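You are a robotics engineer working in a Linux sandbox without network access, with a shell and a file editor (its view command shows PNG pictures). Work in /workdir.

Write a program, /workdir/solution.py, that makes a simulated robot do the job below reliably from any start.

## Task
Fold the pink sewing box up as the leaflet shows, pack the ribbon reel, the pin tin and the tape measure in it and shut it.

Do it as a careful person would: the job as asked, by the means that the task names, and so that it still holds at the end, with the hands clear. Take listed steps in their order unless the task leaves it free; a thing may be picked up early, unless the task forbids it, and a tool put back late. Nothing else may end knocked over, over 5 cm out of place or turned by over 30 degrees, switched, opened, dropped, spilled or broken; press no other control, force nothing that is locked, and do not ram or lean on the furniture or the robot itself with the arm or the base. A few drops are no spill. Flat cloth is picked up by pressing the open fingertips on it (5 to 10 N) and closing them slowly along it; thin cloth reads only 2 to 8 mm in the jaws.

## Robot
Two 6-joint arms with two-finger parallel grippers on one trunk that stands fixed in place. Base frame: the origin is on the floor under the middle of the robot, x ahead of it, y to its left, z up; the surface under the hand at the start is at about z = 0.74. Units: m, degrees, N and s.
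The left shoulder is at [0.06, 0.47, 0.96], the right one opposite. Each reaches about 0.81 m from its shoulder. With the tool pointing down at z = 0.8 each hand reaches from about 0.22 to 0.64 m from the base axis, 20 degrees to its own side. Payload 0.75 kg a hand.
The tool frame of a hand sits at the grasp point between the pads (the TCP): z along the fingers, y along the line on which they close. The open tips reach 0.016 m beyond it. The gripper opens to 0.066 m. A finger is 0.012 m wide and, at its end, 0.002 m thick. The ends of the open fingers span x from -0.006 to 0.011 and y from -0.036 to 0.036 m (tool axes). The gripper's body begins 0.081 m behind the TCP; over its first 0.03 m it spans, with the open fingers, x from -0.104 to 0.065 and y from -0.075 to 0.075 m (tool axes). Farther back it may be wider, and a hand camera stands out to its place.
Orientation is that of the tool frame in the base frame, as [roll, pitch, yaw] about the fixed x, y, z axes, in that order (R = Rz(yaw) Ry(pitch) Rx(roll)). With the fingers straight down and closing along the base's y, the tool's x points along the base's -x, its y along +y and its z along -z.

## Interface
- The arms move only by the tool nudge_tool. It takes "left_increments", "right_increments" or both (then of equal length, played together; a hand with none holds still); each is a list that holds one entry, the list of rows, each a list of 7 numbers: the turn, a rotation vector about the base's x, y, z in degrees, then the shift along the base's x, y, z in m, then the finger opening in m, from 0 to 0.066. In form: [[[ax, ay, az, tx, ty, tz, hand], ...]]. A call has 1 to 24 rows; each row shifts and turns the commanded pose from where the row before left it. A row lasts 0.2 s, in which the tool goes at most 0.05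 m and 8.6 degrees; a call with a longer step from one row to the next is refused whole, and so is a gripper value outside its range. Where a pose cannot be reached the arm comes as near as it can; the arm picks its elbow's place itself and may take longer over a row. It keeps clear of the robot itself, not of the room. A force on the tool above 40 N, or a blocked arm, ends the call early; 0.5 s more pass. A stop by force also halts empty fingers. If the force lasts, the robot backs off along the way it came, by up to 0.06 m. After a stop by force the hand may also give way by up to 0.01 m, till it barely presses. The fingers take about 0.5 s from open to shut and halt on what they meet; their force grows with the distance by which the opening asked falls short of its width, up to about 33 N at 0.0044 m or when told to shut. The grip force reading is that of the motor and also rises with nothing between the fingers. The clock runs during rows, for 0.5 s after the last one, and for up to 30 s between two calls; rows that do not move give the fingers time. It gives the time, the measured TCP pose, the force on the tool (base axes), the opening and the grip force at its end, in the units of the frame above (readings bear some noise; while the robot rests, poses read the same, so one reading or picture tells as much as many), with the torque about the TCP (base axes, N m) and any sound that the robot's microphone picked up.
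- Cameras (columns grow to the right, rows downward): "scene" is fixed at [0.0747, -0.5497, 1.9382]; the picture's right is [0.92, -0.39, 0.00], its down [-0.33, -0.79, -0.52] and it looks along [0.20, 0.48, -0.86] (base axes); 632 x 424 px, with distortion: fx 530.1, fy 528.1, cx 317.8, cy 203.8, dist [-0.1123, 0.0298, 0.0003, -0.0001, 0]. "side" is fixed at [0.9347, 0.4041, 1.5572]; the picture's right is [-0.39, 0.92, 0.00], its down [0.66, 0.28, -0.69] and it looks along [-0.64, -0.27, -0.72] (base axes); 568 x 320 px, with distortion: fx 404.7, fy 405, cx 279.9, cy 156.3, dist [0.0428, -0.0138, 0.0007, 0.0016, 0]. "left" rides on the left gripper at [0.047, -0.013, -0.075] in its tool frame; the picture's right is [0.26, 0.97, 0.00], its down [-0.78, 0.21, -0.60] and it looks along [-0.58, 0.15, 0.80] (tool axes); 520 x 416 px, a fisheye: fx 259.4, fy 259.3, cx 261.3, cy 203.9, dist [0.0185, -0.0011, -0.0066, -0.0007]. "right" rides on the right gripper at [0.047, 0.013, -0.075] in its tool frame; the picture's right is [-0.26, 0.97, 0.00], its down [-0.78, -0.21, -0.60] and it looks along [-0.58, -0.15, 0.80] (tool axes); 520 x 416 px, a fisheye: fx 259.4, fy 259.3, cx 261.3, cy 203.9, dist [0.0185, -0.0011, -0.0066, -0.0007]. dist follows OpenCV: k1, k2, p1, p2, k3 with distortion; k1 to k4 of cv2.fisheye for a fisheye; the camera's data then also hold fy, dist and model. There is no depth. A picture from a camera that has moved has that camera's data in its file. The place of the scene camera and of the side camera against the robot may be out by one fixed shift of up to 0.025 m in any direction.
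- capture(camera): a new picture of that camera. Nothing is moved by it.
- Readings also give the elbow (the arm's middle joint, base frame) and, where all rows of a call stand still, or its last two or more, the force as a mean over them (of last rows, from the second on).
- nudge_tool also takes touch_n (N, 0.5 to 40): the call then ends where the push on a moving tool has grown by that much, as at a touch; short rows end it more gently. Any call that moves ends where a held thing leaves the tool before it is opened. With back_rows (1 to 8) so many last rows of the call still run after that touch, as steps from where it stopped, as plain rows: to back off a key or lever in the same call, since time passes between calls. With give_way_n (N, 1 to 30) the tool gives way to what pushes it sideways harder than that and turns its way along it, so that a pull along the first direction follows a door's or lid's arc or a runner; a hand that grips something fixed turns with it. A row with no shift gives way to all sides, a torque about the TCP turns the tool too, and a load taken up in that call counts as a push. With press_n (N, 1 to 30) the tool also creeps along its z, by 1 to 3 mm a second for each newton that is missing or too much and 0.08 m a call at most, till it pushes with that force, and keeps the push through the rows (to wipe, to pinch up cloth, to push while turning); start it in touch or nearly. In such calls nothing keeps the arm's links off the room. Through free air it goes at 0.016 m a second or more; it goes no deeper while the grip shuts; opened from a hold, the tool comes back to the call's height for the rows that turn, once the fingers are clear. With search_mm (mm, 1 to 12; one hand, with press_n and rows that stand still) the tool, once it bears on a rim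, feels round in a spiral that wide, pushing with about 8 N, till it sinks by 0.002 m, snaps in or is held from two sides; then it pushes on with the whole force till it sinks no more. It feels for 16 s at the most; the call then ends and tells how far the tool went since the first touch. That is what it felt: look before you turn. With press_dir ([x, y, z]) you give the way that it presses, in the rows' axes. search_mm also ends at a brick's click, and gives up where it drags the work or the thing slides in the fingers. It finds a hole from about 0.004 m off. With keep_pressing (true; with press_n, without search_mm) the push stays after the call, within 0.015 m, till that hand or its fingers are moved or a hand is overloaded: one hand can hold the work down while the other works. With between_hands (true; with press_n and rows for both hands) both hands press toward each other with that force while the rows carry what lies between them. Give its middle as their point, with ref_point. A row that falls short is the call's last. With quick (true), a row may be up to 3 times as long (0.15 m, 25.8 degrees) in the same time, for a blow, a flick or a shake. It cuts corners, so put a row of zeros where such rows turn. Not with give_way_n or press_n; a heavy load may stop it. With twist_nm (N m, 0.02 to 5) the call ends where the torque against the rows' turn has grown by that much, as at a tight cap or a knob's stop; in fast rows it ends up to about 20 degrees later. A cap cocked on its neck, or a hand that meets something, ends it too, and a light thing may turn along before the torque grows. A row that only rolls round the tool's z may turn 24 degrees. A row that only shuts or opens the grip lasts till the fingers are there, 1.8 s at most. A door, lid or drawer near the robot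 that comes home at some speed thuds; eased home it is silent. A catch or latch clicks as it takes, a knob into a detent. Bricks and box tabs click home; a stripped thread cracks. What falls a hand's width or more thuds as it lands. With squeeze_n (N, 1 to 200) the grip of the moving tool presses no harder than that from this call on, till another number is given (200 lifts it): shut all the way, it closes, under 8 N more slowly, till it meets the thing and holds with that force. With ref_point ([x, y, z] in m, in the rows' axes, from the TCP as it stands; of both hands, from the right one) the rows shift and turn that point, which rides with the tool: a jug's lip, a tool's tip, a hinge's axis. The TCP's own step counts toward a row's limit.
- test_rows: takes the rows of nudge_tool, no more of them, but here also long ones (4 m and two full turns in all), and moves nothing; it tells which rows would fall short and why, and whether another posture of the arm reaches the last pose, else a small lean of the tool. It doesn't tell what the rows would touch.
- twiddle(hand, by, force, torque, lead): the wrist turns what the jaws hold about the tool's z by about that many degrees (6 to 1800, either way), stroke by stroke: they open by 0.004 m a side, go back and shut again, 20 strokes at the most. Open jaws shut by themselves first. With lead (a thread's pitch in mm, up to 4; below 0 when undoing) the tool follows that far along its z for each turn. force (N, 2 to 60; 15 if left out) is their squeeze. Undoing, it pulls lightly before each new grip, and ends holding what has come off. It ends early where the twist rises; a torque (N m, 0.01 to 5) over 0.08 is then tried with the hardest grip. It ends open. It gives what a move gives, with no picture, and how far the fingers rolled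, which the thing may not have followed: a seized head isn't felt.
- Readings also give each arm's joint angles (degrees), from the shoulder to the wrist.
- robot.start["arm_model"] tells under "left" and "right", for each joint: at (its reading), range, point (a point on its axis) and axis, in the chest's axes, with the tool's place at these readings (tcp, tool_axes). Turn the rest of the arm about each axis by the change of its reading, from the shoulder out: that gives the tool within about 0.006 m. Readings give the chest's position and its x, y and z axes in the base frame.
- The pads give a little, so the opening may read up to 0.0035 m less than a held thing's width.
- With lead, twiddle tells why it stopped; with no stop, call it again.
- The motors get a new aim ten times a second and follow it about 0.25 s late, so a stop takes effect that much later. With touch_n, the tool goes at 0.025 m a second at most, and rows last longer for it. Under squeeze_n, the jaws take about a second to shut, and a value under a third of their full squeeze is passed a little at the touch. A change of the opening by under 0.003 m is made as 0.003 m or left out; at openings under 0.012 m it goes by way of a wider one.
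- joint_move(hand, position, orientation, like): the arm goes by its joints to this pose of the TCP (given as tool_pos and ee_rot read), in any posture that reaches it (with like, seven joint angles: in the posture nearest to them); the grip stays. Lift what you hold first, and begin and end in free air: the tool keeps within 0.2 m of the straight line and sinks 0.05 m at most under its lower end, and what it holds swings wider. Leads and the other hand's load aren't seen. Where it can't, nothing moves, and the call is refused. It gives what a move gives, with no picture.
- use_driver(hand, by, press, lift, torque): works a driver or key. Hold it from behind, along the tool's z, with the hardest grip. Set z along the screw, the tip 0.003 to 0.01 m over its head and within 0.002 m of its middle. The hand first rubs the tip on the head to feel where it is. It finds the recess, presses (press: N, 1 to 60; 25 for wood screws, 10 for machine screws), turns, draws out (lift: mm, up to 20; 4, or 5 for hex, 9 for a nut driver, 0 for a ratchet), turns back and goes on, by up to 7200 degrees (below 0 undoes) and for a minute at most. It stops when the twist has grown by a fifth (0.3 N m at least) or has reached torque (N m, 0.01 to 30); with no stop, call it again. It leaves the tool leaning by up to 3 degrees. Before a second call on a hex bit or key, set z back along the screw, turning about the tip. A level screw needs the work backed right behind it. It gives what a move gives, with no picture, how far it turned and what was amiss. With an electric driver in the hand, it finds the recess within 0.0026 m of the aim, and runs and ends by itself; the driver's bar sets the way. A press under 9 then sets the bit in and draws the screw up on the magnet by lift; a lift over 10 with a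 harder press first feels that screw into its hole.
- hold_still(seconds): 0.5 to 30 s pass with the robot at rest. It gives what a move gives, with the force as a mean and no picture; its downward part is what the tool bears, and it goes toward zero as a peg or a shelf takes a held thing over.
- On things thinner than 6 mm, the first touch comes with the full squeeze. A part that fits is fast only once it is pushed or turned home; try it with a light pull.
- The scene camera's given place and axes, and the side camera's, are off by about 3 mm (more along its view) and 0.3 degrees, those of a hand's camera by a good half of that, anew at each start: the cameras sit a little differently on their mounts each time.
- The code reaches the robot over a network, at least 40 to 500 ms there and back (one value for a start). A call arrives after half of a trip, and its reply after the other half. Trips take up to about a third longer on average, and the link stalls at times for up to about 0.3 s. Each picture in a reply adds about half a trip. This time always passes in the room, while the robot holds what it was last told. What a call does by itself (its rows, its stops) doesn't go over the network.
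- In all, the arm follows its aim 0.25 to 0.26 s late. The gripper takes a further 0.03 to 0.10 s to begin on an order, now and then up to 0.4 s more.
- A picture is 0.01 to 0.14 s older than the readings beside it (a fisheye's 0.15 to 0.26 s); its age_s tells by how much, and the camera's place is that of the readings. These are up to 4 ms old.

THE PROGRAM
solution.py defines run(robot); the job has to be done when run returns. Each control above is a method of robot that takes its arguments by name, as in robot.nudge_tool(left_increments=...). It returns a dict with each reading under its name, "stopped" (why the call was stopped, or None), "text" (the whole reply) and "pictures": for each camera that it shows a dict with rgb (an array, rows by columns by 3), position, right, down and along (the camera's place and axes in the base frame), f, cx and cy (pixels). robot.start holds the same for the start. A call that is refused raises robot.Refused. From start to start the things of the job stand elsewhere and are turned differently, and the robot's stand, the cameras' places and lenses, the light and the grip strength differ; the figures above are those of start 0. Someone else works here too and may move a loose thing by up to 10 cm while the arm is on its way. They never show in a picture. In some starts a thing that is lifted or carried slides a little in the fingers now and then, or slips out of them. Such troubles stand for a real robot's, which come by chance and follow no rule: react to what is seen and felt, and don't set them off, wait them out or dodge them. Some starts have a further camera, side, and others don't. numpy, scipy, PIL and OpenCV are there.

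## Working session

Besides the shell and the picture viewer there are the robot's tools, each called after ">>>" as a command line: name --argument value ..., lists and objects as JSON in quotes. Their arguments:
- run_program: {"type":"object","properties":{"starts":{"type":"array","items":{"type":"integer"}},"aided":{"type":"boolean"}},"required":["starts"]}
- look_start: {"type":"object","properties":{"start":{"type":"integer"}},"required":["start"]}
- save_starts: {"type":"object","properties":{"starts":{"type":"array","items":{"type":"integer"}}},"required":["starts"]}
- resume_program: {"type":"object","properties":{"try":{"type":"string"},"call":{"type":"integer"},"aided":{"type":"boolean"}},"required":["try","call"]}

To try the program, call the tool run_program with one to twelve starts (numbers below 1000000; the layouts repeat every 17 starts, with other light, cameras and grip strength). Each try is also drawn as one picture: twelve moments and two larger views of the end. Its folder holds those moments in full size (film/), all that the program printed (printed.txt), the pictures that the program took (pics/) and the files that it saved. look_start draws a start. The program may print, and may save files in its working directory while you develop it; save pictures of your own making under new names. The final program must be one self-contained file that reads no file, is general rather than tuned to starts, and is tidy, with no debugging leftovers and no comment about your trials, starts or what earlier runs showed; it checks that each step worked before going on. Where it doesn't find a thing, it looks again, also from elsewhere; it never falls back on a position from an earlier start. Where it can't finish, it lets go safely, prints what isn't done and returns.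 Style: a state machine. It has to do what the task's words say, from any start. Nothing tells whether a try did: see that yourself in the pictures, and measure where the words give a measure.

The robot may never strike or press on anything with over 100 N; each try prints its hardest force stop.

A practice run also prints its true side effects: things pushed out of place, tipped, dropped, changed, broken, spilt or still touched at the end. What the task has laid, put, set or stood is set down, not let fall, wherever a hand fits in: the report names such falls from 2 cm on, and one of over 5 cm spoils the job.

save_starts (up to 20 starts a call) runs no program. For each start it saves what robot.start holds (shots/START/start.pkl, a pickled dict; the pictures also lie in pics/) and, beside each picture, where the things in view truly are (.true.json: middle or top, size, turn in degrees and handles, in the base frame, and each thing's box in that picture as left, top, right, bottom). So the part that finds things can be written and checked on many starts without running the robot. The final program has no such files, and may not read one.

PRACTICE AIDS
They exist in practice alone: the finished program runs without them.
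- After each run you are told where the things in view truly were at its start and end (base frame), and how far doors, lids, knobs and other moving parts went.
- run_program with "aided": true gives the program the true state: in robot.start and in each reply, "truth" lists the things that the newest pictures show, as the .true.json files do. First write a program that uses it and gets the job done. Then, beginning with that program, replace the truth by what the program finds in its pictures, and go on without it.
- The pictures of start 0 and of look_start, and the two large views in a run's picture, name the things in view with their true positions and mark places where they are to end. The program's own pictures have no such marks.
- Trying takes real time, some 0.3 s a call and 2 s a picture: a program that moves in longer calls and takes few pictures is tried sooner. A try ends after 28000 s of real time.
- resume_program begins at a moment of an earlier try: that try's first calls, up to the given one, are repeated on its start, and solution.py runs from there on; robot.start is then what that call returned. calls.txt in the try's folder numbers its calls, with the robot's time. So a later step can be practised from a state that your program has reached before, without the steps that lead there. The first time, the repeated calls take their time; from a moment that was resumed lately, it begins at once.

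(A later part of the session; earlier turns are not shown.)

```bash
cd /workdir && sed -n 262,442p src/d_job.py
```

```text
        self.lift_off('left')
        self.look({'front': 46, 'top': 7})

    def knee(self):
        """Pinches the inner wall and bends it over. A push toward the box keeps the bend in the outer crease."""
        spot = self.box.local(self.box.on('inner', 0, -185))
        low = np.degrees(np.arcsin(np.clip((spot[2] - 40) / 49.2, 0.3, 0.9)))

        def bent(front, bend):
            return self.box.folded({'front': front, 'top': 0.85 * bend, 'inner': 0.15 * bend})

        def pose(u, tilt, flip, front, bend, push, back=0, **more):
            way = bent(front, bend).pinch('inner', u, -185, 90 - tilt, flip, back, **more)
            return shifted(way, push * MM * self.box.axes[:, 1])

        # The front wall's angle, the bend, and the push in mm.
        astride = (low, 90 - low, spot[1] - self.box.local(bent(low, 90 - low).on('inner', 0, -185))[1] + 4)
        path = [(low, 90 - low, 3), (34, 78, 7), (20, 100, 11), (10, 116, 14)]
        options = [(0.1 * tilt + 0.1 * abs(u - 0.4 * tilt), u, tilt, flip)
                   for u in (-10, 0, 10) for tilt in range(0, 41, 5) for flip in (1, -1)]
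        grip = self.room('left', skip=FRONT).choose(
            options, lambda *grip: [pose(*grip, *astride, 25, gap=0.06)] + [pose(*grip, *stop, gap=0) for stop in path])
        self.arrive('left', pose(*grip, *astride, 25, gap=0.06))
        self.move('left', pose(*grip, *astride), pose(*grip, *path[0]), step=0.01)
        self.grip_card('left')
        force = 3 * self.box.axes[:, 1] - 6 * UP
        self.move('left', *[pose(*grip, *stop, force=force) for stop in path], dict(rows=12), step=0.008, turn=4)
        self.move('left', pose(*grip, 16, 94, 12, force=SLACK), pose(*grip, 28, 62, 12), dict(gap=0.04, rows=3),
                  pose(*grip, 28, 62, 12, 30))
        self.box = self.box.moved([*self.box.at(0, 12, 0)[:2], self.box.place[2]]).folded({'inner': 6})
        self.look({'front': 28, 'top': 55})

    def wrap(self):
        """Folds the front wall over the ears between the open fingers, and presses the tabs into their slots."""
        def pose(flattest, tilt, u, angle, height, out, gap, **more):
            spot = self.box.local(self.box.folded({'front': angle}).on('front', u, -96.5 - height, 0))
            way = self.on_front_wall(tilt, *spot, min(out, flattest), gap=gap * MM, **more)
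            across = way['R'][:, 1]
            return shifted(way, gap / 2 * MM * across * np.sign(across @ self.box.axes[:, 1]))

        # The front wall's angle, the outer fingertip's way up it, the hand's lean and the gap.
        astride = [(15, 72, 55, 44), (22, 50, 55, 44), (35, 41, 55, 44)]
        upright = [(55, 39, 55, 44), (72, 39, 55, 46), (86, 39, 52, 56)]
        over = [(86, 39, 38, 46), (86, 39, 15, 37), (86, 37, 2, 34), (87, 30, 2, 32)]
        down = [(89, 20, 2, 30), (90, 7, 2, 30)]

        def poses(*stance):
            return [pose(*stance, *stop) for stop in astride + upright + over + down]

        options = [(0.3 * (55 - flattest) + 0.1 * abs(tilt - 15) + 0.05 * abs(u), flattest, tilt, u)
                   for flattest in (55, 51, 47) for tilt in range(0, 41, 5) for u in (0, -20)]
        stance = self.room('right', skip=FRONT + both('front ear')).choose(options, poses)
        self.hold_down('left', [(0, 55), (0, 70), (20, 70), (0, 82)], 0.03, poses(*stance), 12)
        first, inward = pose(*stance, *astride[0]), self.box.axes[:, 1]
        self.arrive('right', shifted(first, -0.02 * first['R'][:, 2]))
        for part, force in ((astride, SLACK), (upright, 3 * inward), (over, inward - 6 * UP), (down, inward - 6 * UP)):
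            self.move('right', *[pose(*stance, *stop, force=force) for stop in part], step=0.007, turn=4, still=2)
            if part is over and self.arms['right'].error()[2] > 0.014:
                raise Fault('the inner wall did not turn over')
        self.clench(*stance[1:], pose(*stance, *down[-1], force=-3 * UP, step=0.004))
        self.press_tabs(*stance[1:])
        self.lift_off('left')
        self.box = self.box.folded(dict.fromkeys(FRONT + both('side') + both('front ear'), 90))
        self.look()

    def clench(self, tilt, u, low):
        """Squeezes the inner wall against the front wall at its foot."""
        for attempt in range(5):
            if attempt:
                self.move('right', dict(gap=0.03, rows=2), low, still=1)
            for newtons in (4, 7, 10):
                if self.tips('right', 0, 6)[2] - self.touch['right'] > 11:
                    self.move('right', dict(afresh=True, force=-newtons * UP), still=2)
            z = self.tips('right', 0, 6)[2] - self.touch['right']
            self.move('right', self.on_front_wall(tilt, u, -90, z, 2, gap=0.012, rows=3, force=SLACK), dict(gap=0), still=4)
            if 0.006 < self.rig.opening('right') < 0.0098:
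                return
            if self.rig.opening('right') > 0.0135:
                self.move('right', self.on_front_wall(tilt, u, -91, z, 9), turn=2, still=3)
        raise Fault('the inner wall did not come home')

    def press_tabs(self, tilt, u):
        """Slides a light pinch down the wall until the tabs click, and keeps hold of the wall."""
        spot = tilt, u, self.tips('right', 0, 6)[1]
        for squeeze in (12, 16, 9, 20):
            self.move('right', dict(gap=0.02, rows=2, force=SLACK), self.on_front_wall(*spot, 24), still=1, squeeze_n=200)
            self.grip_card('right')
            self.move('right', dict(gap=0, rows=3, force=-4 * UP), self.on_front_wall(*spot, 5, force=-16 * UP),
                      step=0.003, still=5, squeeze_n=squeeze)
            self.ease('right')
            if self.rig.clicks:
                break
        self.move('right', dict(gap=0.025, rows=2, force=SLACK), squeeze_n=200)
        self.go('right', self.on_front_wall(*spot, 18))
        self.busy.add('right')
        self.grip_card('right')
        self.move('right', dict(force=-8 * UP, rows=2))

    def back(self):
        """Tips the box so that a finger gets under the flap, and lifts lid and back wall upright."""
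        width = 274
        self.steady()
        edge = Edge(self, 'left', [(0, 370.5), (25, 370.5), (50, 370.5)], 90, 36,
                    [(15, 22), (-26, 22), (-80, 195), (-280, 255)], LID)
        (place, tool), pivot = self.arms['right'].pose(), self.box.at(0, -98, 0)
        tip = about(self.box.axes[:, 0], 7.5)
        self.move('right', dict(p=pivot + tip @ (place - pivot), R=tip @ tool, force=-3 * UP), turn=3, still=1)
        self.arrive('left', edge.at(14, 22), CLEAR + 0.04)
        edge.move(edge.at(-26, 22, step=0.01))
        self.rig.move({'left': [edge.ramp(width, angle, 20, 2, rows=3) for angle in (18, 24, 30)],
                       'right': [dict(p=place, R=tool, rows=7, force=-8 * UP)]})
        edge.move(*[edge.ramp(width, angle, 20, 1) for angle in np.linspace(40, 106, 8)], dict(rows=18))
        edge.move(*[edge.ramp(width, angle, 20, 0, step=0.035) for angle in (90, 75, 60, 45)],
                  edge.at(-55, 185, force=SLACK), edge.at(-70, 280))
        self.look({'back': 39, 'lid': 8})

    def wing(self, k):
        """Pinches a wing of the lid and twists it over, with a second grip if one cannot go all the way."""
        wing, slant, furthest = ('wing', k), 36, 151
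        self.steady()
        angles = self.box.angles
        begin = angles[wing]

        def pose(turn, flip, angle, lift=0, back=0, **more):
            box = self.box.folded({wing: angle, 'back': angles['back'] + lift})
            return box.pinch(wing, 114 * k, 296, -90 - k * turn, flip, back, **more)

        def twist(turn, flip, lift, first, last, **more):
            """The lid is lifted meanwhile, so that the wrist need not pass through its straight posture."""
            return [pose(turn, flip, angle, lift * np.clip((angle - begin) / 20, 0, 1), **more)
                    for angle in np.linspace(first, last, int(abs(last - first) / 16) + 2)]

        def poses(turn, flip, lift):
            return ([pose(turn, flip, begin, 0, back, gap=0.05) for back in (35, 0)]
                    + twist(turn, flip, lift, begin, 100, gap=0.01) + twist(slant, flip, lift, 55, furthest, gap=0.01))

        options = [(2 * (turn < slant) + 0.2 * (slant - turn) + 0.2 * abs(lift), turn, flip, lift)
                   for turn in range(0, slant + 1, 6) for flip in (1, -1) for lift in (0, 6, -6, 12, -12)]
        turn, flip, lift = self.room('left', skip=LID).choose(options, poses)
        self.arrive('left', pose(turn, flip, begin, 0, 35, gap=0.05))
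        self.go('left', pose(turn, flip, begin), step=0.015)
        self.grip_card('left')
        if turn < slant:
            self.move('left', *twist(turn, flip, lift, begin, 100), turn=7)
            self.go('left', pose(turn, flip, 80, lift), pose(turn, flip, 55), dict(gap=0.022, rows=2), pose(slant, flip, 55))
            self.grip_card('left')
            begin = 55
        self.move('left', *twist(slant, flip, lift, begin, 130), *twist(slant, flip, lift, 140, furthest, rows=4), turn=7)
        self.rig.wait(5)
        self.move('left', *twist(slant, flip, lift, furthest, 100), pose(slant, flip, 88),
                  dict(gap=0.02, rows=3), pose(slant, flip, 88, 0, 40), turn=8)
        self.look({wing: 86, 'flap': angles['flap'] - 5})

    def flap(self):
        """Pinches the flap and twists it over. It stays short of square, so that its spring holds the lid shut."""
        self.steady()
        angles, furthest = self.box.angles, 122

        def pose(flip, lowest, angle, part, back=0, **more):
            box = self.box.folded({'flap': angle, 'back': angles['back'] + part * (lowest - angles['back']),
                                   'lid': angles['lid'] + 3 * part})
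            return box.pinch('flap', 0, 354, -90, flip, back, **more)

        def twist(*grip, **more):
            return [pose(*grip, angles['flap'] + part * (furthest - angles['flap']), part, **more)
                    for part in np.linspace(0, 1, 9)]

        options = [(0.1 * abs(lowest - 22) + (flip > 0), flip, lowest) for lowest in range(10, 40, 4) for flip in (1, -1)]
        grip = self.room('left', skip=LID).choose(
            options, lambda *grip: [pose(*grip, angles['flap'], 0, 35, gap=0.05)] + twist(*grip, gap=0.01)[::2])
        self.arrive('left', pose(*grip, angles['flap'], 0, 35, gap=0.05))
        self.go('left', twist(*grip)[0], step=0.015)
        self.grip_card('left')
        self.move('left', *twist(*grip), dict(rows=15), turn=7)
        self.move('left', pose(*grip, 98, 0.5), pose(*grip, 72, 0), dict(gap=0.02, rows=3), pose(*grip, 72, 0, 35), turn=8)
        self.look({'flap': 70, 'back': angles['back']})

    def plan_carry(self, name):
        """The grasp of a notion, the place in the box that it goes to, and the hand's pose there."""
        place, width = self.places[name], NOTIONS[name]
        inside = np.abs(self.box.local(np.array([*place[:2], TABLE]))).max() < 90
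```

```bash
cd /workdir && cat src/c_bench.py
```

```text
# ---------------------------------------------------------------- what all steps share

WORLD = Box((0, 0, 0))
CLEAR = TABLE + 0.1
SIDE_HEIGHT = 49.5
FREE_AHEAD = 0.215  # from the middle of the blank, as it is found, toward the leaflet


class Bench:
    """The robot, what it knows of the things on the table, and its basic moves."""

    def __init__(self, robot):
        self.rig = Rig(robot)
        self.arms, self.cameras = self.rig.arms, Cameras(self.rig)
        self.box, self.places, self.homes, self.packed = None, {}, {}, []
        self.touch = dict.fromkeys(HANDS, 3.0)  # the height (mm) that a hand reads when it is on the table
        self.busy = set()

    def move(self, hand, *ways, **options):
        self.rig.move({hand: list(ways)}, **options)

    def go(self, hand, *ways, **options):
        self.rig.go({hand: list(ways)}, **options)

    def tips(self, hand, y=0, x=0):
        place, tool = self.arms[hand].pose()
        return self.box.local(place + tool @ [x, y, 0] * MM)

    def room(self, hand, other_hand=None, skip=(), folds=()):
        """The room left by the other hand's poses, by all things but those to skip, and by the folds to come."""
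        if other_hand is None:
            other_hand = [self.arms[name].waypoint() for name in self.busy - {hand}]
        things = np.vstack([self.box.folded(fold).cloud(skip) for fold in ({}, *folds)] + [
            footprint(name, place, TABLE + (TRAY_RIM if name == 'tray' else TRAY_FLOOR + NOTION_HEIGHT))
            for name, place in self.places.items() if name not in skip])
        return Room(self.arms[hand], things[things[:, 2] > TABLE + 0.008], other_hand, self.homes['box'][0] + FREE_AHEAD)

    def route(self, hand, way, lowest=CLEAR):
        return self.room(hand, [self.arms[OTHER[hand]].waypoint()]).route(way, lowest)

    def arrive(self, hand, way, lowest=CLEAR):
        self.go(hand, *self.route(hand, way, lowest), step=0.04, turn=8)

    def travel(self, goals):
        """Takes the hands that are not yet there to their goals, with no great precision."""
        def away(way, here):
            return length(way['p'] - here['p']) + abs(way['gap'] - here['gap']) + length(way['R'] - here['R']) / 10

        ways = {hand: self.route(hand, way, CLEAR + 0.03)[:2] for hand, way in goals.items()
                if away(way, self.arms[hand].waypoint()) > 0.02}
        if ways:
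            self.rig.move(ways, step=0.045, turn=8, still=1)

    def parking(self, hand):
        side = MIRROR[hand]
        place = [0.38, self.box.place[1] + 0.3, TABLE + 0.27] if hand == 'left' else [0.38, -0.27, TABLE + 0.22]
        return dict(p=np.array(place), R=WORLD.leaning(8, -110 * side), gap=OPEN)

    def park(self, *hands):
        self.travel({hand: self.parking(hand) for hand in hands})

    def vantage(self, hand, target, azimuth=180, distance=0.36):
        """A pose from which the hand's camera, on the side of that azimuth, sees the target past the fingers."""
        side = MIRROR[hand]

        def pose(tilt, lean, reach):
            tool = self.box.leaning(tilt, lean, azimuth - lean)
            camera = target - reach * tool @ [-0.265, -0.066 * side, 0.96]
            return dict(p=camera - tool @ [0.047, 0.013 * side, -0.091], R=tool, gap=OPEN)

        lean = bearing(*(SHOULDER[hand] - target)[:2]) - self.box.place[2]
        options = [(0.2 * tilt + 100 * less, tilt, lean, distance - less)
                   for tilt in range(0, 41, 5) for less in (0, 0.03, 0.06)]
        return pose(*self.room(hand).choose(options, lambda *option: [pose(*option)]))

    def views(self, hands=HANDS):
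        fixed = [name for name, pose in self.cameras.fixed.items() if pose]
        return [self.cameras.view(name) for name in (*hands, *fixed)]

    def measure(self, views, expect):
        """The best fit of the box. Creases that were just worked, or that fit badly, are tried at other angles too."""
        def fit(box, doubt, loose=()):
            free = {name: 4 for name, angle in box.angles.items() if abs(angle) > 4}
            return self.cameras.outline.fit(views, box, {**free, **dict.fromkeys((*expect, *loose), 12)}, doubt)

        guess = self.box.folded(expect)
        best = fit(guess, (0.008, 0.008, 3))
        if best.share < 0.7:
            best = max(best, fit(find_box(views, guess, 0.12, 30)[1], (0.008, 0.008, 3)), key=lambda found: found.merit)
        for name in PANELS:
            others = [expect[name] - 15, expect[name] + 15] if name in expect else []
            others += range(-20, 111, 26) if name in best.doubtful else []
            for other in others:
                trial = fit(best.box.folded({name: other}), (0.003, 0.003, 1), [name])
                if trial.merit > best.merit + 4 and trial.box.cloud()[:, 2].min() > TABLE - 0.004:
                    best = trial
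        return best

    def look(self, expect=None):
        """Measures the box's place and creases from above, if need be from several sides."""
        expect = expect or {}
        guess = self.box.folded(expect)
        lid_up = 20 < guess.angles['back'] + guess.angles['lid'] < 90
        target = guess.on('lid', 0, 215) if lid_up else guess.at(0, 0, 20)
        for azimuth in (100, 150, 180) if lid_up else (180, 140, 100):
            goals = {hand: self.parking(hand) for hand in ('right',) if hand not in self.busy}
            self.travel(goals)
            self.travel({'left': self.vantage('left', target, azimuth)})
            fit = self.measure(self.views(), expect)
            if fit.share > 0.55 and fit.found > 80:
                self.box = fit.box
                return
        raise Fault('the box was not made out')

    def glance(self, hand):
        """Follows a small move of the box, with the hands where they are."""
        fit = self.cameras.outline.fit(self.views([hand]), self.box, {}, (0.005, 0.005, 2))
        if fit.share < 0.45 or length(fit.box.origin - self.box.origin) > 0.015:
            raise Fault('the box has moved')
        self.box = fit.box

    def hold_down(self, hand, spots, gap, other_hand, newtons, folds=()):
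        """Presses the box on the table at one of the spots, out of the way of the other hand and of the folds."""
        def pose(u, v, tilt, azimuth):
            return tip_at(self.box.at(u, v, CARD), self.box.leaning(tilt, azimuth), 0, 6 * (tilt > 0), gap=gap)

        options = [(rank + (tilt - 16) ** 2 / 120 + 0.04 * abs(turn), *spot, tilt, self.box.toward(hand) + turn)
                   for rank, spot in enumerate(spots) for tilt in range(0, 55, 6) for turn in range(-60, 61, 15)]
        arm, room = self.arms[hand], self.room(hand, other_hand, folds=folds)
        way = pose(*room.choose(options, lambda *option: [pose(*option)]))
        self.arrive(hand, shifted(way, 0.014 * UP))
        self.busy.add(hand)
        self.move(hand, dict(way, step=0.005), dict(force=-3 * UP), still=1)
        arm.aim = arm.solve(np.array([*way['p'][:2], arm.pose()[0][2] - MM]), way['R'])
        self.move(hand, dict(force=-newtons * UP, rows=2), still=1)
        self.glance(hand)

    def tow(self, hand, path):
        """Presses the fingertips on what lies under them and drags it along."""
        way = path[-1]['p'] - path[0]['p']
        force = 5 * way / max(length(way), 0.005) - 10 * UP
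        self.move(hand, dict(path[0], step=0.005), still=1)
        if self.arms[hand].error()[2] > 0.011:
            raise Fault('something is in the way of the fingers')
        self.move(hand, dict(force=-10 * UP, rows=3), *[dict(way, force=force, step=0.01) for way in path[1:]],
                  dict(force=-5 * UP), turn=2, still=1)
        self.lift_off(hand)

    def ease(self, hand):
        """Takes the push off a hand where it is."""
        self.arms[hand].aim = self.arms[hand].q
        self.move(hand, dict(force=SLACK, rows=2), still=1)

    def lift_off(self, hand):
        here = self.arms[hand].waypoint()
        self.move(hand, dict(force=SLACK, rows=2), shifted(here, 0.02 * UP, step=0.008), raised(here, CLEAR))
        self.busy.discard(hand)

    def grip_card(self, hand):
        self.move(hand, dict(gap=0, rows=3), still=2)
        if self.rig.opening(hand) < 0.001:
            raise Fault(f'the {hand} hand missed the card')

    def on_front_wall(self, tilt, u, v, z, out=0, **more):
        """Waypoint of the right hand astride the front wall, its wrist leaning out from the box."""
        tool = about(self.box.axes[:, 0], out) @ self.box.leaning(tilt, 180)
        return tip_at(self.box.at(u, v, z + self.touch['right']), tool, 0, 6, **more)

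    def steady(self):
        """The right hand takes hold of the finished front wall."""
        if 'right' in self.busy:
            return
        self.park('left')
        options = [(0.1 * abs(tilt - 15) + 0.05 * abs(u), tilt, u, -93.5) for tilt in range(0, 51, 5) for u in (0, -25)]
        spot = self.room('right', skip=FRONT + both('front ear')).choose(
            options, lambda *spot: [self.on_front_wall(*spot, 20, gap=0.03)])
        self.arrive('right', self.on_front_wall(*spot, 65, gap=0.04))
        self.go('right', self.on_front_wall(*spot, 20), step=0.012)
        self.busy.add('right')
        self.grip_card('right')
        self.move('right', dict(force=-8 * UP, rows=2))

    def let_go(self, hand):
        """Opens the hand, draws it back along its fingers and takes it up."""
        self.ease(hand)
        here = dict(self.arms[hand].waypoint(), gap=max(self.arms[hand].gap, self.rig.opening(hand) + 0.02))
        back = shifted(here, -0.035 * here['R'][:, 2], step=0.012)
        self.move(hand, dict(here, rows=3), back, raised(back, CLEAR), squeeze_n=200)
        self.busy.discard(hand)


class Edge:
    """One fingertip of an open hand at an edge of the card. s is mm outward from the edge, z is mm up."""

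    def __init__(self, bench, hand, spots, azimuth, out, track, skip=()):
        """Picks a spot and an attitude, leaning out by about out, in which the hand can follow the track."""
        self.bench, self.hand, self.azimuth = bench, hand, azimuth
        self.bias = np.zeros(2)

        def poses(*stance):
            self.stance = stance
            return [self.at(s, z) for s, z in track]

        options = [(rank + 0.4 * abs(lean - out) + 0.5 * max(12 - lean, 0) + 0.06 * abs(tilt - 20), spot, lean, tilt, side)
                   for rank, spot in enumerate(spots) for lean in out + np.array([8, 0, -4, -8, -12])
                   for tilt in range(0, 53, 4) for side in (90, -90)]
        self.poses = poses(*bench.room(hand, skip=skip).choose(options, poses))

    @property
    def outward(self):
        return self.bench.box.axes @ heading(self.azimuth)

    def fingertip(self):
        _, out, tilt, side = self.stance
        tool = about(np.cross(UP, self.outward), out) @ self.bench.box.leaning(tilt, self.azimuth + side)
        return tool, OPEN / 2 / MM * np.sign(tool[:, 1] @ self.outward), 6 * (tilt > 0)

    def at(self, s, z, **more):
        point = self.bench.box.at(*self.stance[0], z + self.bias[1]) + (s + self.bias[0]) * MM * self.outward
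        return tip_at(point, *self.fingertip(), gap=OPEN, **more)

    def now(self):
        u, v, z = self.bench.tips(self.hand, *self.fingertip()[1:]) - [*self.stance[0], 0]
        return np.array([heading(self.azimuth)[:2] @ [u, v], z]) - self.bias

    def push(self, angle, inward, onward):
        return -inward * self.outward + onward * (cos(angle) * UP - sin(angle) * self.outward)

    def arc(self, width, angle, radius, inward, onward=0, **more):
        """The fingertip at that radius on the back of a panel of that width which stands at the angle."""
        s, z = radius * cos(angle) + CARD / 2 * sin(angle) - width, radius * sin(angle) + CARD / 2 * (1 - cos(angle))
        return self.at(s, z, force=self.push(angle, inward, onward), **more)

    def ramp(self, width, angle, depth, inward, **more):
        """The panel's edge lying on the finger's face, that far from its tip."""
        out = self.stance[1]
        s, z = width * (cos(angle) - 1) - depth * sin(out), CARD / 2 + width * sin(angle) - depth * cos(out)
        return self.at(s, z, force=self.push(angle, inward, 1.5), **more)

    def move(self, *ways, brace=None):
        """With brace, the hand that holds the box leans against the push with so many newtons."""
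        ways, other = {self.hand: list(ways)}, OTHER[self.hand]
        if brace is not None:
            ways[other] = [dict(force=brace * self.outward + self.bench.arms[other].force[2] * UP, rows=3)]
        self.bench.rig.move(ways, still=1)

    def land(self):
        """Sets the fingertip on the table beside the edge and notes the height that it reads there."""
        self.bench.arrive(self.hand, self.at(10, 14))
        self.bench.move(self.hand, self.at(10, -3, step=0.004), still=2)
        if self.now()[1] > 11:
            raise Fault('the fingertip did not get down to the table')
        self.bias[1] = self.bench.touch[self.hand] = self.now()[1]

    def bear_on(self, newtons):
        """Pushes on the cut edge, hard enough to lift it by friction."""
        self.move(self.at(10, 0, force=-2 * UP), self.at(0, 0, step=0.003),
                  self.at(0, 0, force=-newtons * self.outward - UP, rows=3), brace=0.6 * newtons)
        self.bias[0] += self.now()[0]
```

```bash
cd /workdir && sed -n 1,175p src/b_sight.py
```

```text
# ---------------------------------------------------------------- pictures

TABLE_TINT = np.array([0.07, -0.14])
WORKPLACE = np.mgrid[0.26:0.6:0.006, -0.36:0.6:0.006, TABLE:1].reshape(3, 1, -1).transpose(1, 2, 0)


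def sample(image, pixels):
    return cv2.remap(image, pixels.astype(np.float32), None, cv2.INTER_LINEAR)


class View:
    """A picture, its camera's pose, and how far that pose may be out (m, rad)."""

    def __init__(self, picture, pose=None, doubt=(0.015, 0.006)):
        self.lens, self.doubt = picture, np.repeat(doubt, 3)
        self.origin, self.axes = pose or self.stated_pose(picture)
        colour = cv2.GaussianBlur(np.asarray(picture['rgb'], np.float32), (0, 0), 0.7) + 3
        tint, table = np.log(colour[..., ::2] / colour[..., 1:2]), TABLE_TINT
        self.light = colour.max(2)
        pixels = self.project(WORKPLACE)
        bright = sample(tint, pixels)[np.abs(sample(self.light, pixels) - 170) < 80]
        for reach in (0.16, 0.1, 0.07):
            table = np.median([table, *bright[np.linalg.norm(bright - table, axis=1) < reach]], axis=0)
        # Colours are logarithms of ratios to green, with the table top as white.
        self.red, self.blue = (tint[..., k] - np.float32(table[k]) for k in (0, 1))
        self.pink = self.red + self.blue
        self.clear = (cv2.dilate(self.light, np.ones((5, 5))) > 40).astype(np.float32)

    @staticmethod
    def stated_pose(picture):
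        left, _, right = np.linalg.svd(np.column_stack([picture[key] for key in ('right', 'down', 'along')]))
        return np.array(picture['position'], float), left @ right

    def project(self, points, error=np.zeros(6)):
        lens, k = self.lens, self.lens['dist']
        x, y, z = np.moveaxis((points - self.origin - error[:3]) @ rotation(error[3:]) @ self.axes, -1, 0)
        radius = np.hypot(x, y) + 1e-12
        angle = np.arctan2(radius, z)
        if lens['model'] == 'fisheye':
            scale = angle * np.polyval([*k[3::-1], 1], np.minimum(angle, 1.3) ** 2) / radius
            x, y = x * scale, y * scale
        else:
            scale = np.tan(np.minimum(angle, 1.3)) / radius
            x, y = x * scale, y * scale
            square = np.minimum(x * x + y * y, 1.2)
            scale = np.polyval([k[4], k[1], k[0], 1], square)
            x, y = (x * scale + 2 * k[2] * x * y + k[3] * (square + 2 * x * x),
                    y * scale + 2 * k[3] * x * y + k[2] * (square + 2 * y * y))
        return np.stack([lens['cx'] + lens['f'] * x, lens['cy'] + lens['fy'] * y], -1)

    def hide(self, arm, own):
        """Marks what an arm covers; of the arm that bears the camera, only the fingers are in view."""
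        place, tool = arm.pose()
        body, *fingers = np.split(hand_cloud(dict(p=place, R=tool, gap=arm.gap)), [len(BODY), -len(FINGER)])
        parts = [finger[k:k + 12] for finger in fingers for k in range(0, len(FINGER) - 6, 6)]
        if not own:
            shoulder, elbow, wrist = chain(arm.hand, arm.q + arm.offset)[3][1:4]
            joints = np.vstack([np.linspace(shoulder, elbow, 10), np.linspace(elbow, wrist, 10)])
            parts += [body] + [joint + cage(*[(-26, 26)] * 3) * MM for joint in joints]
        for part in parts:
            if ((part - self.origin) @ self.axes[:, 2]).mean() > 0:
                hull = cv2.convexHull(self.project(part).astype(np.int32))
                cv2.fillConvexPoly(self.clear, hull, 0)
                cv2.polylines(self.clear, [hull], True, 0, 5)

    def from_above(self, image, middle, reach, cell, height):
        """The image laid on a square of the level plane, zero where it is hidden; rows go along y."""
        ticks = np.arange(-round(reach / cell), round(reach / cell) + 1) * cell
        x, y = np.meshgrid(middle[0] + ticks, middle[1] + ticks)
        return sample(np.float32(image) * self.clear, self.project(np.stack([x, y, np.full_like(x, height)], -1)))

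    def card(self):
        return np.where((self.pink > 0.22) & (self.blue > 0) & (self.red > 0), 1.0, -1.0) * (self.light > 50)

    def reel(self):
        return np.clip((-self.pink - 0.25) / 0.12, -1, 1) - 2 * (self.red > -0.08) * (self.pink < -0.25)

    def tin(self):
        return np.clip((np.minimum(self.blue - self.red, 2 * self.blue) - 0.55) / 0.15, -1, 1)

    def tape(self):
        return np.clip((np.minimum(self.red - self.blue, 2 * self.red) - 0.2) / 0.15, -1, 1)

    def tray(self):
        grey = np.clip((self.blue - self.red - 0.14) / 0.06, -1, 1)
        return np.maximum.reduce([grey, self.reel(), self.tape()])


def find_shape(score, outline, middle, cell, yaws, margin):
    """Where an outline (mm) best covers a map's positive cells: (share of a full match, x, y, yaw)."""
    outline, ring = np.array(outline) * MM / cell, int(margin * MM / cell)
    half, best = int(np.linalg.norm(outline, axis=1).max()) + ring + 2, (-np.inf,)
    for yaw in yaws:
        shape = np.zeros((2 * half + 1,) * 2, np.uint8)
        cv2.fillPoly(shape, [np.int32(np.round(16 * (outline @ about(UP, yaw)[:2, :2].T + half)))], 1, shift=4)
        kernel = np.float32(2.0 * shape - cv2.dilate(shape, cv2.getStructuringElement(2, (2 * ring + 1,) * 2)))
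        match = cv2.filter2D(np.float32(score), -1, kernel, borderType=cv2.BORDER_CONSTANT) / np.abs(kernel).sum()
        peak = np.array(cv2.minMaxLoc(cv2.GaussianBlur(match, (0, 0), 0.004 / cell))[3])
        best = max(best, (float(match.max()), *(peak - len(score) // 2) * cell + middle[:2], yaw))
    return best


def disc(radius):
    return [radius * heading(angle)[:2] for angle in range(0, 360, 15)]


# name: its colour, its outline, the turns in which it looks different, the height at which it is seen
THINGS = {'ribbon reel': (View.reel, disc(28), [0], 0.016),
          'pin tin': (View.tin, mirrored([(36, -24), (36, 24)]), range(0, 180, 3), 0.013),
          'tape measure': (View.tape, disc(27), [0], 0.013),
          'tray': (View.tray, mirrored([(65, -130), (65, 130)]), range(0, 180, 3), 0.007)}
NOTIONS = {'ribbon reel': 0.052, 'pin tin': 0.044, 'tape measure': 0.05}  # their widths in the jaws
TRAY_FLOOR, TRAY_RIM, NOTION_HEIGHT = 0.004, 0.009, 0.019


def footprint(name, place, height=TABLE, growth=1):
    return growth * filled(THINGS[name][1]) * [MM, MM, 0] @ about(UP, place[2]).T + [*place[:2], height]


def find_thing(name, view, middle, reach):
    """Its (x, y, yaw); None unless the view shows it well and nearly whole."""
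    colour, outline, yaws, height = THINGS[name]
    size, image, place = np.linalg.norm(outline, axis=1).max() * MM, colour(view), middle
    for span, cell in ((reach + size + 0.02, max(0.004, size / 20)), (size + 0.03, max(0.001, size / 60))):
        score = view.from_above(image, place, span, cell, TABLE + height)
        match, *place = find_shape(score, outline, np.array(place), cell, yaws, max(12, 170 * size))
    shown = sample(view.clear, view.project(footprint(name, place, height, 1 + 0.01 / size))[None]).mean()
    return np.array(place) if match > 0.55 and shown > 0.8 else None


def find_box(views, box, reach, swing):
    """A coarse search round the box's place for where it covers the pink: (share of a full match, box)."""
    middles = np.array([box.on(name, *SURFACE[name].mean(0)) for name in PANELS])
    solid = box.local(box.cloud()[::12]) * MM
    grid = np.mgrid[-0.2:0.2:0.02, -0.26:0.43:0.02, 0:1].reshape(3, -1).T
    apart = cKDTree(solid[:, :2]).query(grid[:, :2])[0] - (middles[:, 2].max() - TABLE) / 2
    points = np.vstack([solid, grid[(apart > 0.015) & (apart < 0.05)]])
    signs = np.where(np.arange(len(points)) < len(solid), 1, -1)
    maps, place = [np.float32(view.card()) * view.clear for view in views], box.place
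    for cell, notch in ((0.03, 10), (0.008, 2.5), (0.003, 1)):
        ticks = np.arange(-round(reach / cell), round(reach / cell) + 1) * cell
        spots = np.array([(place[0] + x, place[1] + y, TABLE) for x in ticks for y in ticks])
        best = (-np.inf,)
        for yaw in place[2] + np.arange(-round(swing / notch), round(swing / notch) + 1) * notch:
            world = spots[:, None] + points @ about(UP, yaw).T
            votes = np.clip(sum(sample(image, view.project(world)) for image, view in zip(maps, views)), -1, 1)
            match = votes @ signs / len(signs)
            best = max(best, (match.max(), *spots[match.argmax(), :2], yaw))
        place, reach, swing = best[1:], cell, notch
    return best[0], box.moved(place)


def rims(name, spacing=8):
    """Points along a panel's outline, each as (point, outward normal, the crease that it lies on or None)."""
    corners, found = np.array([(*corner, CARD / 2) for corner in PANELS[name][3]]), []
    creases = [other for other, panel in PANELS.items() if name in (other, panel[0]) and panel[0]]
    for a, b in zip(corners, np.roll(corners, -1, 0)):
        span = length(b - a)
        crease = [c for c in creases if all(abs((end[:2] - PANELS[c][1]) @ PANELS[c][2]) < 1 for end in (a, b))]
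        for s in np.linspace(4, span - 4, int(span / spacing)):
            found.append((a + s * (b - a) / span, np.cross(b - a, UP) / span, crease[0] if crease else None))
    return found


class Outline:
    """The panels' edges, and the fit of the box to the edges in pictures."""

    def __init__(self):
        table = [(name, *rim) for name in PANELS for rim in rims(name)]
        self.points, self.normals = (np.array([row[k] for row in table]) for k in (1, 2))
        self.creases = [row[3] for row in table]
        self.of = {name: np.array([row[0] == name for row in table]) for name in PANELS}
        self.moved_by = {name: np.array([name in lineage(row[0]) for row in table]) for name in PANELS}
        self.bounds = {name: np.unique(np.c_[self.normals, -(self.points * self.normals).sum(1)][own].round(2), axis=0)
                       for name, own in self.of.items()}
```

```bash
cd /workdir && cat src/a_base.py
```

```text
"""Folds the flat pink sewing box, packs the three notions into it and shuts it.

Places on the box are given in its own frame, in mm: the origin lies on the table under the middle of
the base, u points away from the robot, v toward the lid and z up. All else is in the base frame, in m.
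The place of a hand is that of its fingertips. Angles are in degrees, joint angles in radians.
"""
import re
from collections import Counter

import cv2
import numpy as np
from scipy.optimize import least_squares
from scipy.spatial import cKDTree
from scipy.spatial.transform import Rotation

TABLE = 0.74
HANDS = ('left', 'right')
OTHER = {'left': 'right', 'right': 'left'}
UP = np.array([0.0, 0.0, 1.0])
SLACK = np.zeros(3)
MM = 0.001


class Fault(Exception):
    """A step cannot go on."""


# ---------------------------------------------------------------- geometry

def sin(angle):
    return np.sin(np.radians(angle))


def cos(angle):
    return np.cos(np.radians(angle))


def bearing(x, y):
    return np.degrees(np.arctan2(y, x))


def heading(angle):
    return np.array([cos(angle), sin(angle), 0.0])


def length(vector):
    return float(np.linalg.norm(vector))


def rotation(vector):
    return cv2.Rodrigues(np.asarray(vector, float))[0]


def rotation_vector(matrix):
    return Rotation.from_matrix(matrix).as_rotvec()


def about(axis, angle):
    return rotation(np.radians(angle) * np.asarray(axis, float))


# ---------------------------------------------------------------- the arms

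MIRROR = {'left': -1.0, 'right': 1.0}
SHOULDER = {hand: np.array([0.06, -0.47 * MIRROR[hand], 0.96]) for hand in HANDS}
LINK, ELBOW_OFFSET, WRIST_TO_TCP, TCP_TO_TIPS = 0.3, 0.0596, 0.1998, 0.016
STIFFNESS = np.array([94.0, 265.0, 227.0, 60.0, 60.0, 40.0])
OPEN = 0.066


def chain(hand, q):
    """The TCP's place and attitude, the joints' axes, and a point on each axis."""
    side, shoulder = MIRROR[hand], SHOULDER[hand]
    turret = rotation([0, 0, side * q[0]])
    upper = turret @ rotation([0, q[1], 0])
    fore = upper @ rotation([0, q[2], 0])
    rolled = fore @ rotation([0, 0, side * q[3]])
    tool = rolled @ rotation([0, q[4], 0]) @ rotation([0, 0, side * q[5]])
    elbow = shoulder + upper @ [ELBOW_OFFSET, 0, LINK]
    wrist = elbow + LINK * fore[:, 2]
    axes = np.array([side * UP, turret[:, 1], turret[:, 1], side * fore[:, 2], rolled[:, 1], side * tool[:, 2]])
    return wrist + WRIST_TO_TCP * tool[:, 2], tool, axes, np.array([shoulder, shoulder, elbow, wrist, wrist, wrist])


def joints_for(hand, tcp, tool):
    """Joint angles for a pose of the TCP; None where it is out of reach."""
    wrist = tcp - WRIST_TO_TCP * tool[:, 2] - SHOULDER[hand]
    upper, crook = np.hypot(ELBOW_OFFSET, LINK), np.arctan2(ELBOW_OFFSET, LINK)
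    stretch = (wrist @ wrist - upper ** 2 - LINK ** 2) / (2 * upper * LINK)
    if stretch > 1:
        return None
    bend = np.arccos(max(stretch, -1))
    swing = np.arctan2(wrist[1], wrist[0])
    lift = np.arctan2(length(wrist[:2]), wrist[2]) - np.arctan2(LINK * np.sin(bend), upper + LINK * np.cos(bend))
    rest = (rotation([0, 0, swing]) @ rotation([0, lift + bend, 0])).T @ tool
    side = MIRROR[hand]
    return np.array([side * swing, lift - crook, bend + crook, side * np.arctan2(rest[1, 2], rest[0, 2]),
                     np.arccos(np.clip(rest[2, 2], -1, 1)), side * np.arctan2(rest[2, 1], -rest[2, 0])])


def read_joints(reply, hand):
    """Joint angles of a reply, refined by its tool pose, which is given in finer steps."""
    coarse = np.radians(np.delete(reply[hand + '_joint angles'], 2))
    tool = Rotation.from_euler('xyz', reply[hand + '_ee_rot'], degrees=True).as_matrix()
    fine = joints_for(hand, np.array(reply[hand + '_tool_pos']), tool)
    return coarse if fine is None or np.abs(fine - coarse).max() > 0.01 else fine


def lead(hand, q, sense, force=SLACK):
    """How far the command must lie beyond q to make up for friction and sag and to push with force."""
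    tcp, tool, axes, points = chain(hand, q)
    shoulder, elbow, wrist = points[1:4]
    masses = (((shoulder + elbow) / 2, 0.8, 1), ((elbow + wrist) / 2, 1.2, 2), (wrist + 0.08 * tool[:, 2], 1.0, 5))
    load = sum(-9.81 * kg * np.cross(axes, at - points)[:, 2] * (np.arange(6) <= last) for at, kg, last in masses)
    play = np.radians([0.12, 0.45 + 0.078 * abs(load[1]), 0.42, 0.16, 0.24, 0.18])
    sag = np.radians([0, -0.148, -0.08, -0.3, -0.25, 0]) * load
    return play * sense + sag + np.cross(axes, tcp - points) @ force / STIFFNESS


class Arm:
    """What one arm was told and where it is.

    A waypoint is a dict that may hold p and R (place and attitude), gap, force (the push to exert),
    step (the most to go in a row), rows (the fewest to take), joints (go straight in joint space)
    and afresh (work against friction from where the arm is, not from where it was sent).
    """

    def __init__(self, hand, reply):
        self.hand = hand
        self.offset = np.zeros(6)
        self.sense = np.zeros(6)
        self.bias = (np.zeros(3), np.eye(3))
        self.force = SLACK
        self.q = read_joints(reply, hand)
        self.aim = self.q
        self.command = chain(hand, self.q)[:2]
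        self.gap = float(np.clip(reply[hand + '_opening'], 0, OPEN))

    def pose(self, q=None):
        tcp, tool = chain(self.hand, (self.q if q is None else q) + self.offset)[:2]
        return tcp + TCP_TO_TIPS * tool[:, 2], tool

    def goal(self):
        return self.pose(self.aim)

    def error(self):
        return self.pose()[0] - self.goal()[0]

    def waypoint(self):
        place, tool = self.goal()
        return dict(p=place, R=tool, gap=self.gap)

    def solve(self, place, tool):
        q = joints_for(self.hand, place - TCP_TO_TIPS * tool[:, 2], tool)
        if q is None:
            raise Fault(f'a pose is out of reach of the {self.hand} arm')
        return q - self.offset

    def learn_bias(self):
        """In free air, whatever lies between the command and the arm's place is a bias of the command."""
        tcp, tool = chain(self.hand, self.q + lead(self.hand, self.q, self.sense))[:2]
        self.bias = (self.command[0] - tcp, tool.T @ self.command[1])

    def plan(self, ways, step, turn):
        """Rows for nudge_tool, each with the state of the arm after it and the number of its waypoint."""
        (place, tool), force, gap = self.goal(), self.force, self.gap
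        aim, sense, command = self.aim, self.sense, self.command
        resting = self.q if not force.any() or ways[0].get('afresh') else self.aim
        plan = []
        for index, way in enumerate(ways):
            place2, tool2 = way.get('p', place), way.get('R', tool)
            force2, gap2 = way.get('force', force), min(way.get('gap', gap), OPEN)
            if place2[2] - abs(tool2[2, 1]) * gap2 / 2 - abs(tool2[2, 0]) * 0.006 < TABLE - 0.008:
                raise Fault('a pose lies below the table top')
            spin, begin, end = rotation_vector(tool2 @ tool.T), aim, self.solve(place2, tool2)
            angle = np.degrees(max(length(spin), 0.6 * np.abs(end - begin).max()))
            need = max(length(place2 - place) / way.get('step', step), angle / turn)
            count = max(way.get('rows', 1), int(np.ceil(need - 1e-6)))
            for part in np.arange(1, count + 1) / count:
                if way.get('joints'):
                    aim = begin + part * (end - begin)
                else:
                    aim = self.solve(place + part * (place2 - place), rotation(part * spin) @ tool)
                moving = np.abs(aim - resting) > np.radians(0.04)
                sense, resting = np.where(moving, np.sign(aim - resting), sense), np.where(moving, aim, resting)
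                tcp, axes = chain(self.hand, aim + lead(self.hand, aim, sense, force + part * (force2 - force)))[:2]
                before, command = command, (tcp + self.bias[0], axes @ self.bias[1])
                change = np.r_[np.degrees(rotation_vector(command[1] @ before[1].T)), command[0] - before[0]]
                pieces = int(max(length(change[:3]) / 8.5, length(change[3:]) / 0.049)) + 1
                row = (change / pieces).tolist() + [float(np.clip(gap + part * (gap2 - gap), 0, OPEN))]
                plan += [(row, (aim, sense, force + part * (force2 - force), command), index)] * pieces
            place, tool, force, gap = place2, tool2, force2, gap2
        return plan


class Rig:
    """Moves both arms through waypoints."""

    def __init__(self, robot):
        self.robot, self.reply = robot, robot.start
        self.arms = {hand: Arm(hand, robot.start) for hand in HANDS}
        self.clicks = 0

    def opening(self, hand):
        return self.reply[hand + '_opening']

    def wait(self, seconds):
        self.note(self.robot.hold_still(seconds=seconds))

    def note(self, reply):
        self.reply = reply
        self.clicks += reply['text'].count('click')
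        for hand, arm in self.arms.items():
            arm.q = read_joints(reply, hand)

    def move(self, ways, step=0.025, turn=6, still=0, laden=False, **options):
        """Plays the waypoints of one or both hands, then so many rows that stand still."""
        plans = {hand: self.arms[hand].plan(ways[hand], step, turn) for hand in ways}
        count = max(len(plan) for plan in plans.values()) + still
        for plan in plans.values():
            plan += [([0.0] * 6 + plan[-1][0][6:], *plan[-1][1:])] * (count - len(plan))
        for first in range(0, count, 24):
            parts = {hand: plan[first:first + 24] for hand, plan in plans.items()}
            rows = {hand + '_increments': [[entry[0] for entry in part]] for hand, part in parts.items()}
            try:
                self.note(self.robot.nudge_tool(**rows, **options))
            except self.robot.Refused as refusal:
                raise Fault(f'a move was refused: {refusal}') from refusal
            for hand, part in parts.items():
                arm = self.arms[hand]
                arm.gap, (arm.aim, arm.sense, arm.force, arm.command) = part[-1][0][6], part[-1][1]
            stopped = self.reply['stopped']
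            if not stopped:
                continue
            for hand, arm in self.arms.items():
                arm.command = chain(hand, arm.q)[:2]
                if hand in plans:
                    arm.aim, arm.gap = arm.q, float(np.clip(self.opening(hand), 0, OPEN))
            # Card that springs off the fingers is reported as a lost load; the move then simply goes on.
            row = re.search(r'stopped in row (\d+)', self.reply['text'])
            if laden or 'left the tool' not in self.reply['text'] or not row:
                raise Fault(stopped)
            row = min(first + int(row[1]), count) - 1
            rest = {hand: ways[hand][plans[hand][row][2]:] if hand in ways else [{}] for hand in HANDS}
            self.move(rest, step, turn, still, **options)
            return

    def go(self, ways, **options):
        """A move through free air that ends by taking out what error is left."""
        self.move(ways, still=1, **options)
        for _ in range(2):
            errors = {hand: length(self.arms[hand].error()) for hand in ways}
            if max(errors.values()) > 0.025:
                raise Fault('an arm did not get where it was sent')
            for hand in ways:
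                self.arms[hand].learn_bias()
            if max(errors.values()) <= 0.0012:
                return
            self.move({hand: [{}] for hand in ways if errors[hand] > 0.0012}, still=1, **options)


# ---------------------------------------------------------------- the box

def mirrored(half):
    return half + [(-u, v) for u, v in half[::-1]]


# name: parent, a point on its crease, the way it leaves the crease, its outline on the flat blank
PANELS = {
    'base': (None, (0, 0), (0, 0), mirrored([(91.5, -96.5), (91.5, 96.5)])),
    'front': ('base', (0, -96.5), (0, -1), mirrored([(93, -145.7), (93, -96.5)])),
    'top': ('front', (0, -145.7), (0, -1), mirrored([(89.5, -152.4), (89.5, -145.7)])),
    'inner': ('top', (0, -152.4), (0, -1), mirrored([(86.8, -200.5), (89.3, -152.4)])),
    'back': ('base', (0, 96.5), (0, 1), mirrored([(93, 96.5), (93, 146.2)])),
    'lid': ('back', (0, 146.2), (0, 1), mirrored([(86, 146.2), (86, 329)])),
    'flap': ('lid', (0, 329), (0, 1), mirrored([(81, 329), (70, 370.5)])),
}
PAIRS = {
    'side': ('base', (91.5, 0), (1, 0), [(91.5, -93.2), (141, -93.2), (141, 93.2), (91.5, 93.2)]),
    'front ear': ('side', (0, -93.2), (0, -1),
                  [(95, -152.6), (129.5, -152.6), (139.4, -133), (139.4, -93.2), (95, -93.2)]),
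    'back ear': ('side', (0, 93.2), (0, 1), [(94, 93.2), (139, 93.2), (139, 130), (129, 150), (94, 150)]),
    'wing': ('lid', (86, 0), (1, 0),
             [(86, 150), (90, 151), (104, 160), (113, 170), (121, 183), (126.5, 197), (126.5, 307), (86, 323.5)]),
}
FAR, NEAR = 1, -1
PANELS.update({
    (name, k): ((parent, k) if parent in PAIRS else parent, (k * at[0], at[1]), (k * way[0], way[1]),
                [(k * u, v) for u, v in outline[::k]])
    for k in (FAR, NEAR) for name, (parent, at, way, outline) in PAIRS.items()})
CARD = 3.0


def both(name):
    return [(name, FAR), (name, NEAR)]


FRONT = ['front', 'top', 'inner']
LID = ['back', 'lid', 'flap'] + both('wing')


def lineage(name):
    """The creases that move a panel."""
    return [] if name == 'base' else [name] + lineage(PANELS[name][0])


def filled(outline, spacing=7):
    corners = np.array(outline, np.float32)
    ticks = [np.linspace(a, b, int((b - a) / spacing) + 2) for a, b in zip(corners.min(0), corners.max(0))]
    return np.array([(u, v, CARD / 2) for u in ticks[0] for v in ticks[1]
                     if cv2.pointPolygonTest(corners, (float(u), float(v)), True) > -1])


SURFACE = {name: filled(panel[3]) for name, panel in PANELS.items()}


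class Box:
    """Where the box lies (x, y, yaw) and how far each crease is folded."""

    def __init__(self, place, angles=None):
        self.place = np.array(place, float)
        self.angles = {**dict.fromkeys(PANELS, 0.0), **(angles or {})}
        self.origin, self.axes = np.array([*self.place[:2], TABLE]), about(UP, self.place[2])

    def folded(self, angles):
        return Box(self.place, {**self.angles, **angles})

    def moved(self, place):
        return Box(place, self.angles)

    def at(self, u, v, z):
        return self.origin + self.axes @ [u, v, z] * MM

    def local(self, point):
        return (point - self.origin) @ self.axes / MM

    def frame(self, name):
        """Origin and axes that take the flat blank's coordinates to where this panel is."""
        parent, at, way, _ = PANELS[name]
        if parent is None:
            return self.origin, self.axes
        origin, axes = self.frame(parent)
        fold, pivot = about([way[1], -way[0], 0], self.angles[name]), np.array([*at, CARD / 2]) * MM
        return origin + axes @ (pivot - fold @ pivot), axes @ fold

    def on(self, name, u, v, z=CARD / 2):
        origin, axes = self.frame(name)
        return origin + axes @ [u, v, z] * MM

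    def cloud(self, skip=()):
        frames = {name: self.frame(name) for name in PANELS if name not in skip}
        return np.vstack([origin + SURFACE[name] @ axes.T * MM for name, (origin, axes) in frames.items()])

    def toward(self, hand):
        """Azimuth of that hand's shoulder."""
        return bearing(*self.local(SHOULDER[hand])[:2])

    def leaning(self, tilt, azimuth, roll=0):
        """Attitude of a hand whose wrist leans toward the azimuth; with no roll its camera is on that side."""
        return self.axes @ about(UP, azimuth) @ about([0, 1, 0], tilt) @ about(UP, roll) @ np.diag([1.0, -1, -1])

    def pinch(self, name, u, v, azimuth, flip, back=0, **more):
        """Waypoint with the fingers on both faces of a panel, pointing along the azimuth on the blank."""
        ahead, closing = heading(azimuth), flip * UP
        tool = self.frame(name)[1] @ np.column_stack([np.cross(closing, ahead), closing, ahead])
        return dict(p=self.on(name, u, v) - back * MM * tool[:, 2], R=tool, **more)


# ---------------------------------------------------------------- room for the hands

def cage(*spans):
    """Points along the edges of a block."""
    grid = np.stack(np.meshgrid(*[np.linspace(a, b, max(2, int((b - a) / 14) + 1)) for a, b in spans]), -1)
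    grid = grid.reshape(-1, 3)
    return grid[sum(np.isin(grid[:, axis], span) for axis, span in enumerate(spans)) > 1]


# The gripper in mm: along the tool's x, along its y, and back from the fingertips.
BODY = np.vstack([cage((-35, 30), (-76, 76), (88, 125)), cage((-112, -35), (-24, 24), (112, 160)),
                  cage((30, 65), (-25, 25), (85, 125)), cage((-32, 32), (-32, 32), (125, 250))])
FINGER = np.array([(x * (6 + 21 * min(z / 57, 1)), y * (2 + 24 * min(z / 57, 1)), z)
                   for z in range(0, 90, 12) for x in (-1, 0, 1) for y in (0, 1)])
STAND_EDGE, STAND_TOP = 0.175, 0.833


def hand_cloud(way):
    finger = FINGER + [0, way['gap'] / 2 / MM, 0]
    return way['p'] + np.vstack([BODY, finger, finger * [1, -1, 1]]) * [MM, MM, -MM] @ way['R'].T


def tip_at(point, tool, y=0, x=0, **more):
    """Waypoint that puts the spot (x, y), in mm across the fingertips, on the point."""
    return dict(p=point - tool @ [x, y, 0] * MM, R=tool, **more)


def shifted(way, shift, **more):
    return dict(way, p=way['p'] + shift, **more)


def raised(way, height, **more):
    return shifted(way, max(0, height - way['p'][2]) * UP, **more)


class Room:
    """Tells by how much (in mm, or as if) a pose of one hand keeps off things and off its arm's limits."""

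    def __init__(self, arm, things, other_hand, leaflet):
        self.arm, self.leaflet = arm, leaflet
        self.things = cKDTree(np.reshape(things, (-1, 3)))
        self.other = cKDTree(np.reshape([hand_cloud(way) for way in other_hand], (-1, 3)))

    def ahead(self, cloud):
        return (self.leaflet + sin(15) * (cloud[:, 2] - TABLE) - cloud[:, 0]) / MM

    def shyness(self, way):
        """A cost for coming near the leaflet, which may stand askew."""
        cloud = hand_cloud(way)
        return 3 - (self.ahead(cloud) - 300 * np.clip(0.06 - cloud[:, 1], 0, 0.17)).min() / 20

    def margins(self, way):
        hand, place, tool = self.arm.hand, way['p'], way['R']
        q = joints_for(hand, place - TCP_TO_TIPS * tool[:, 2], tool)
        if q is None:
            return {'reach': -99}
        shoulder, elbow, wrist = chain(hand, q)[3][1:4]
        q, cloud = np.degrees(q - self.arm.offset), hand_cloud(way)

        def distance(tree, points):
            return tree.query(points, distance_upper_bound=0.07)[0].min() / MM

        return {'reach': 572 - length(wrist - shoulder) / MM, 'shoulder': 4 * (65 - q[1]), 'elbow': 3 * (167 - q[2]),
                'straight': 2 * (q[4] - 12), 'wrist': 2 * (122 - q[4]), 'roll': 170 - max(abs(q[3]), abs(q[5])),
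                'table': (cloud[:len(BODY), 2].min() - TABLE) / MM - 4, 'leaflet': self.ahead(cloud).min(),
                'stand': np.maximum(cloud[:, 0] - STAND_EDGE, cloud[:, 2] - STAND_TOP).min() / MM,
                'hand': distance(self.other, cloud) - 14, 'things': distance(self.things, cloud) - 4,
                'forearm': distance(self.things, np.linspace(elbow, wrist, 10)) - 45}

    def choose(self, options, poses, enough=10):
        """Of options (cost, *arguments), the arguments whose poses leave the most room for their cost."""
        best, room, chosen, known = -np.inf, -np.inf, None, {}
        for cost, *arguments in sorted(options, key=lambda option: option[0]):
            if enough - cost <= best:
                break
            least, shyness = enough, 0
            for way in poses(*arguments):
                key = (way['p'].tobytes(), way['R'].tobytes(), way['gap'])
                if key not in known:
                    known[key] = min(self.margins(way).values()), self.shyness(way)
                least, shyness = min(least, known[key][0]), max(shyness, known[key][1])
                if least - shyness - cost <= best or least < -4:
                    break
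            else:
                best, room, chosen = least - shyness - cost, least, arguments
        if room < -4:
            raise Fault(f'the {self.arm.hand} hand has no room')
        return chosen

    def lifted(self, way, height):
        """The waypoint raised to the height, or as far as the arm reaches."""
        while height > way['p'][2] and self.margins(raised(way, height))['reach'] < -20:
            height -= 0.01
        return raised(way, height)

    def route(self, way, lowest):
        """Up, across at the least height that is clear, and down to the waypoint."""
        arm, here, routes = self.arm, self.arm.waypoint(), []
        gap = max(way['gap'], arm.gap)
        for height in np.arange(lowest, 1.09, 0.04):
            ends = [dict(self.lifted(here, height), force=SLACK), dict(self.lifted(way, height), joints=True)]
            least = min(15, *[self.margins(end).get(key, -99) + 5 for end in ends for key in ('roll', 'elbow', 'wrist')])
            for q in np.linspace(*[arm.solve(end['p'], end['R']) for end in ends], 9)[1:-1]:
                margins = self.margins(dict(zip('pR', arm.pose(q)), gap=gap))
                least = min(least, *[margins[key] for key in ('table', 'leaflet', 'stand', 'hand', 'things', 'forearm')])
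            routes.append((least, ends + [way]))
            if least >= 15:
                break
        return max(routes, key=lambda route: route[0])[1]
```

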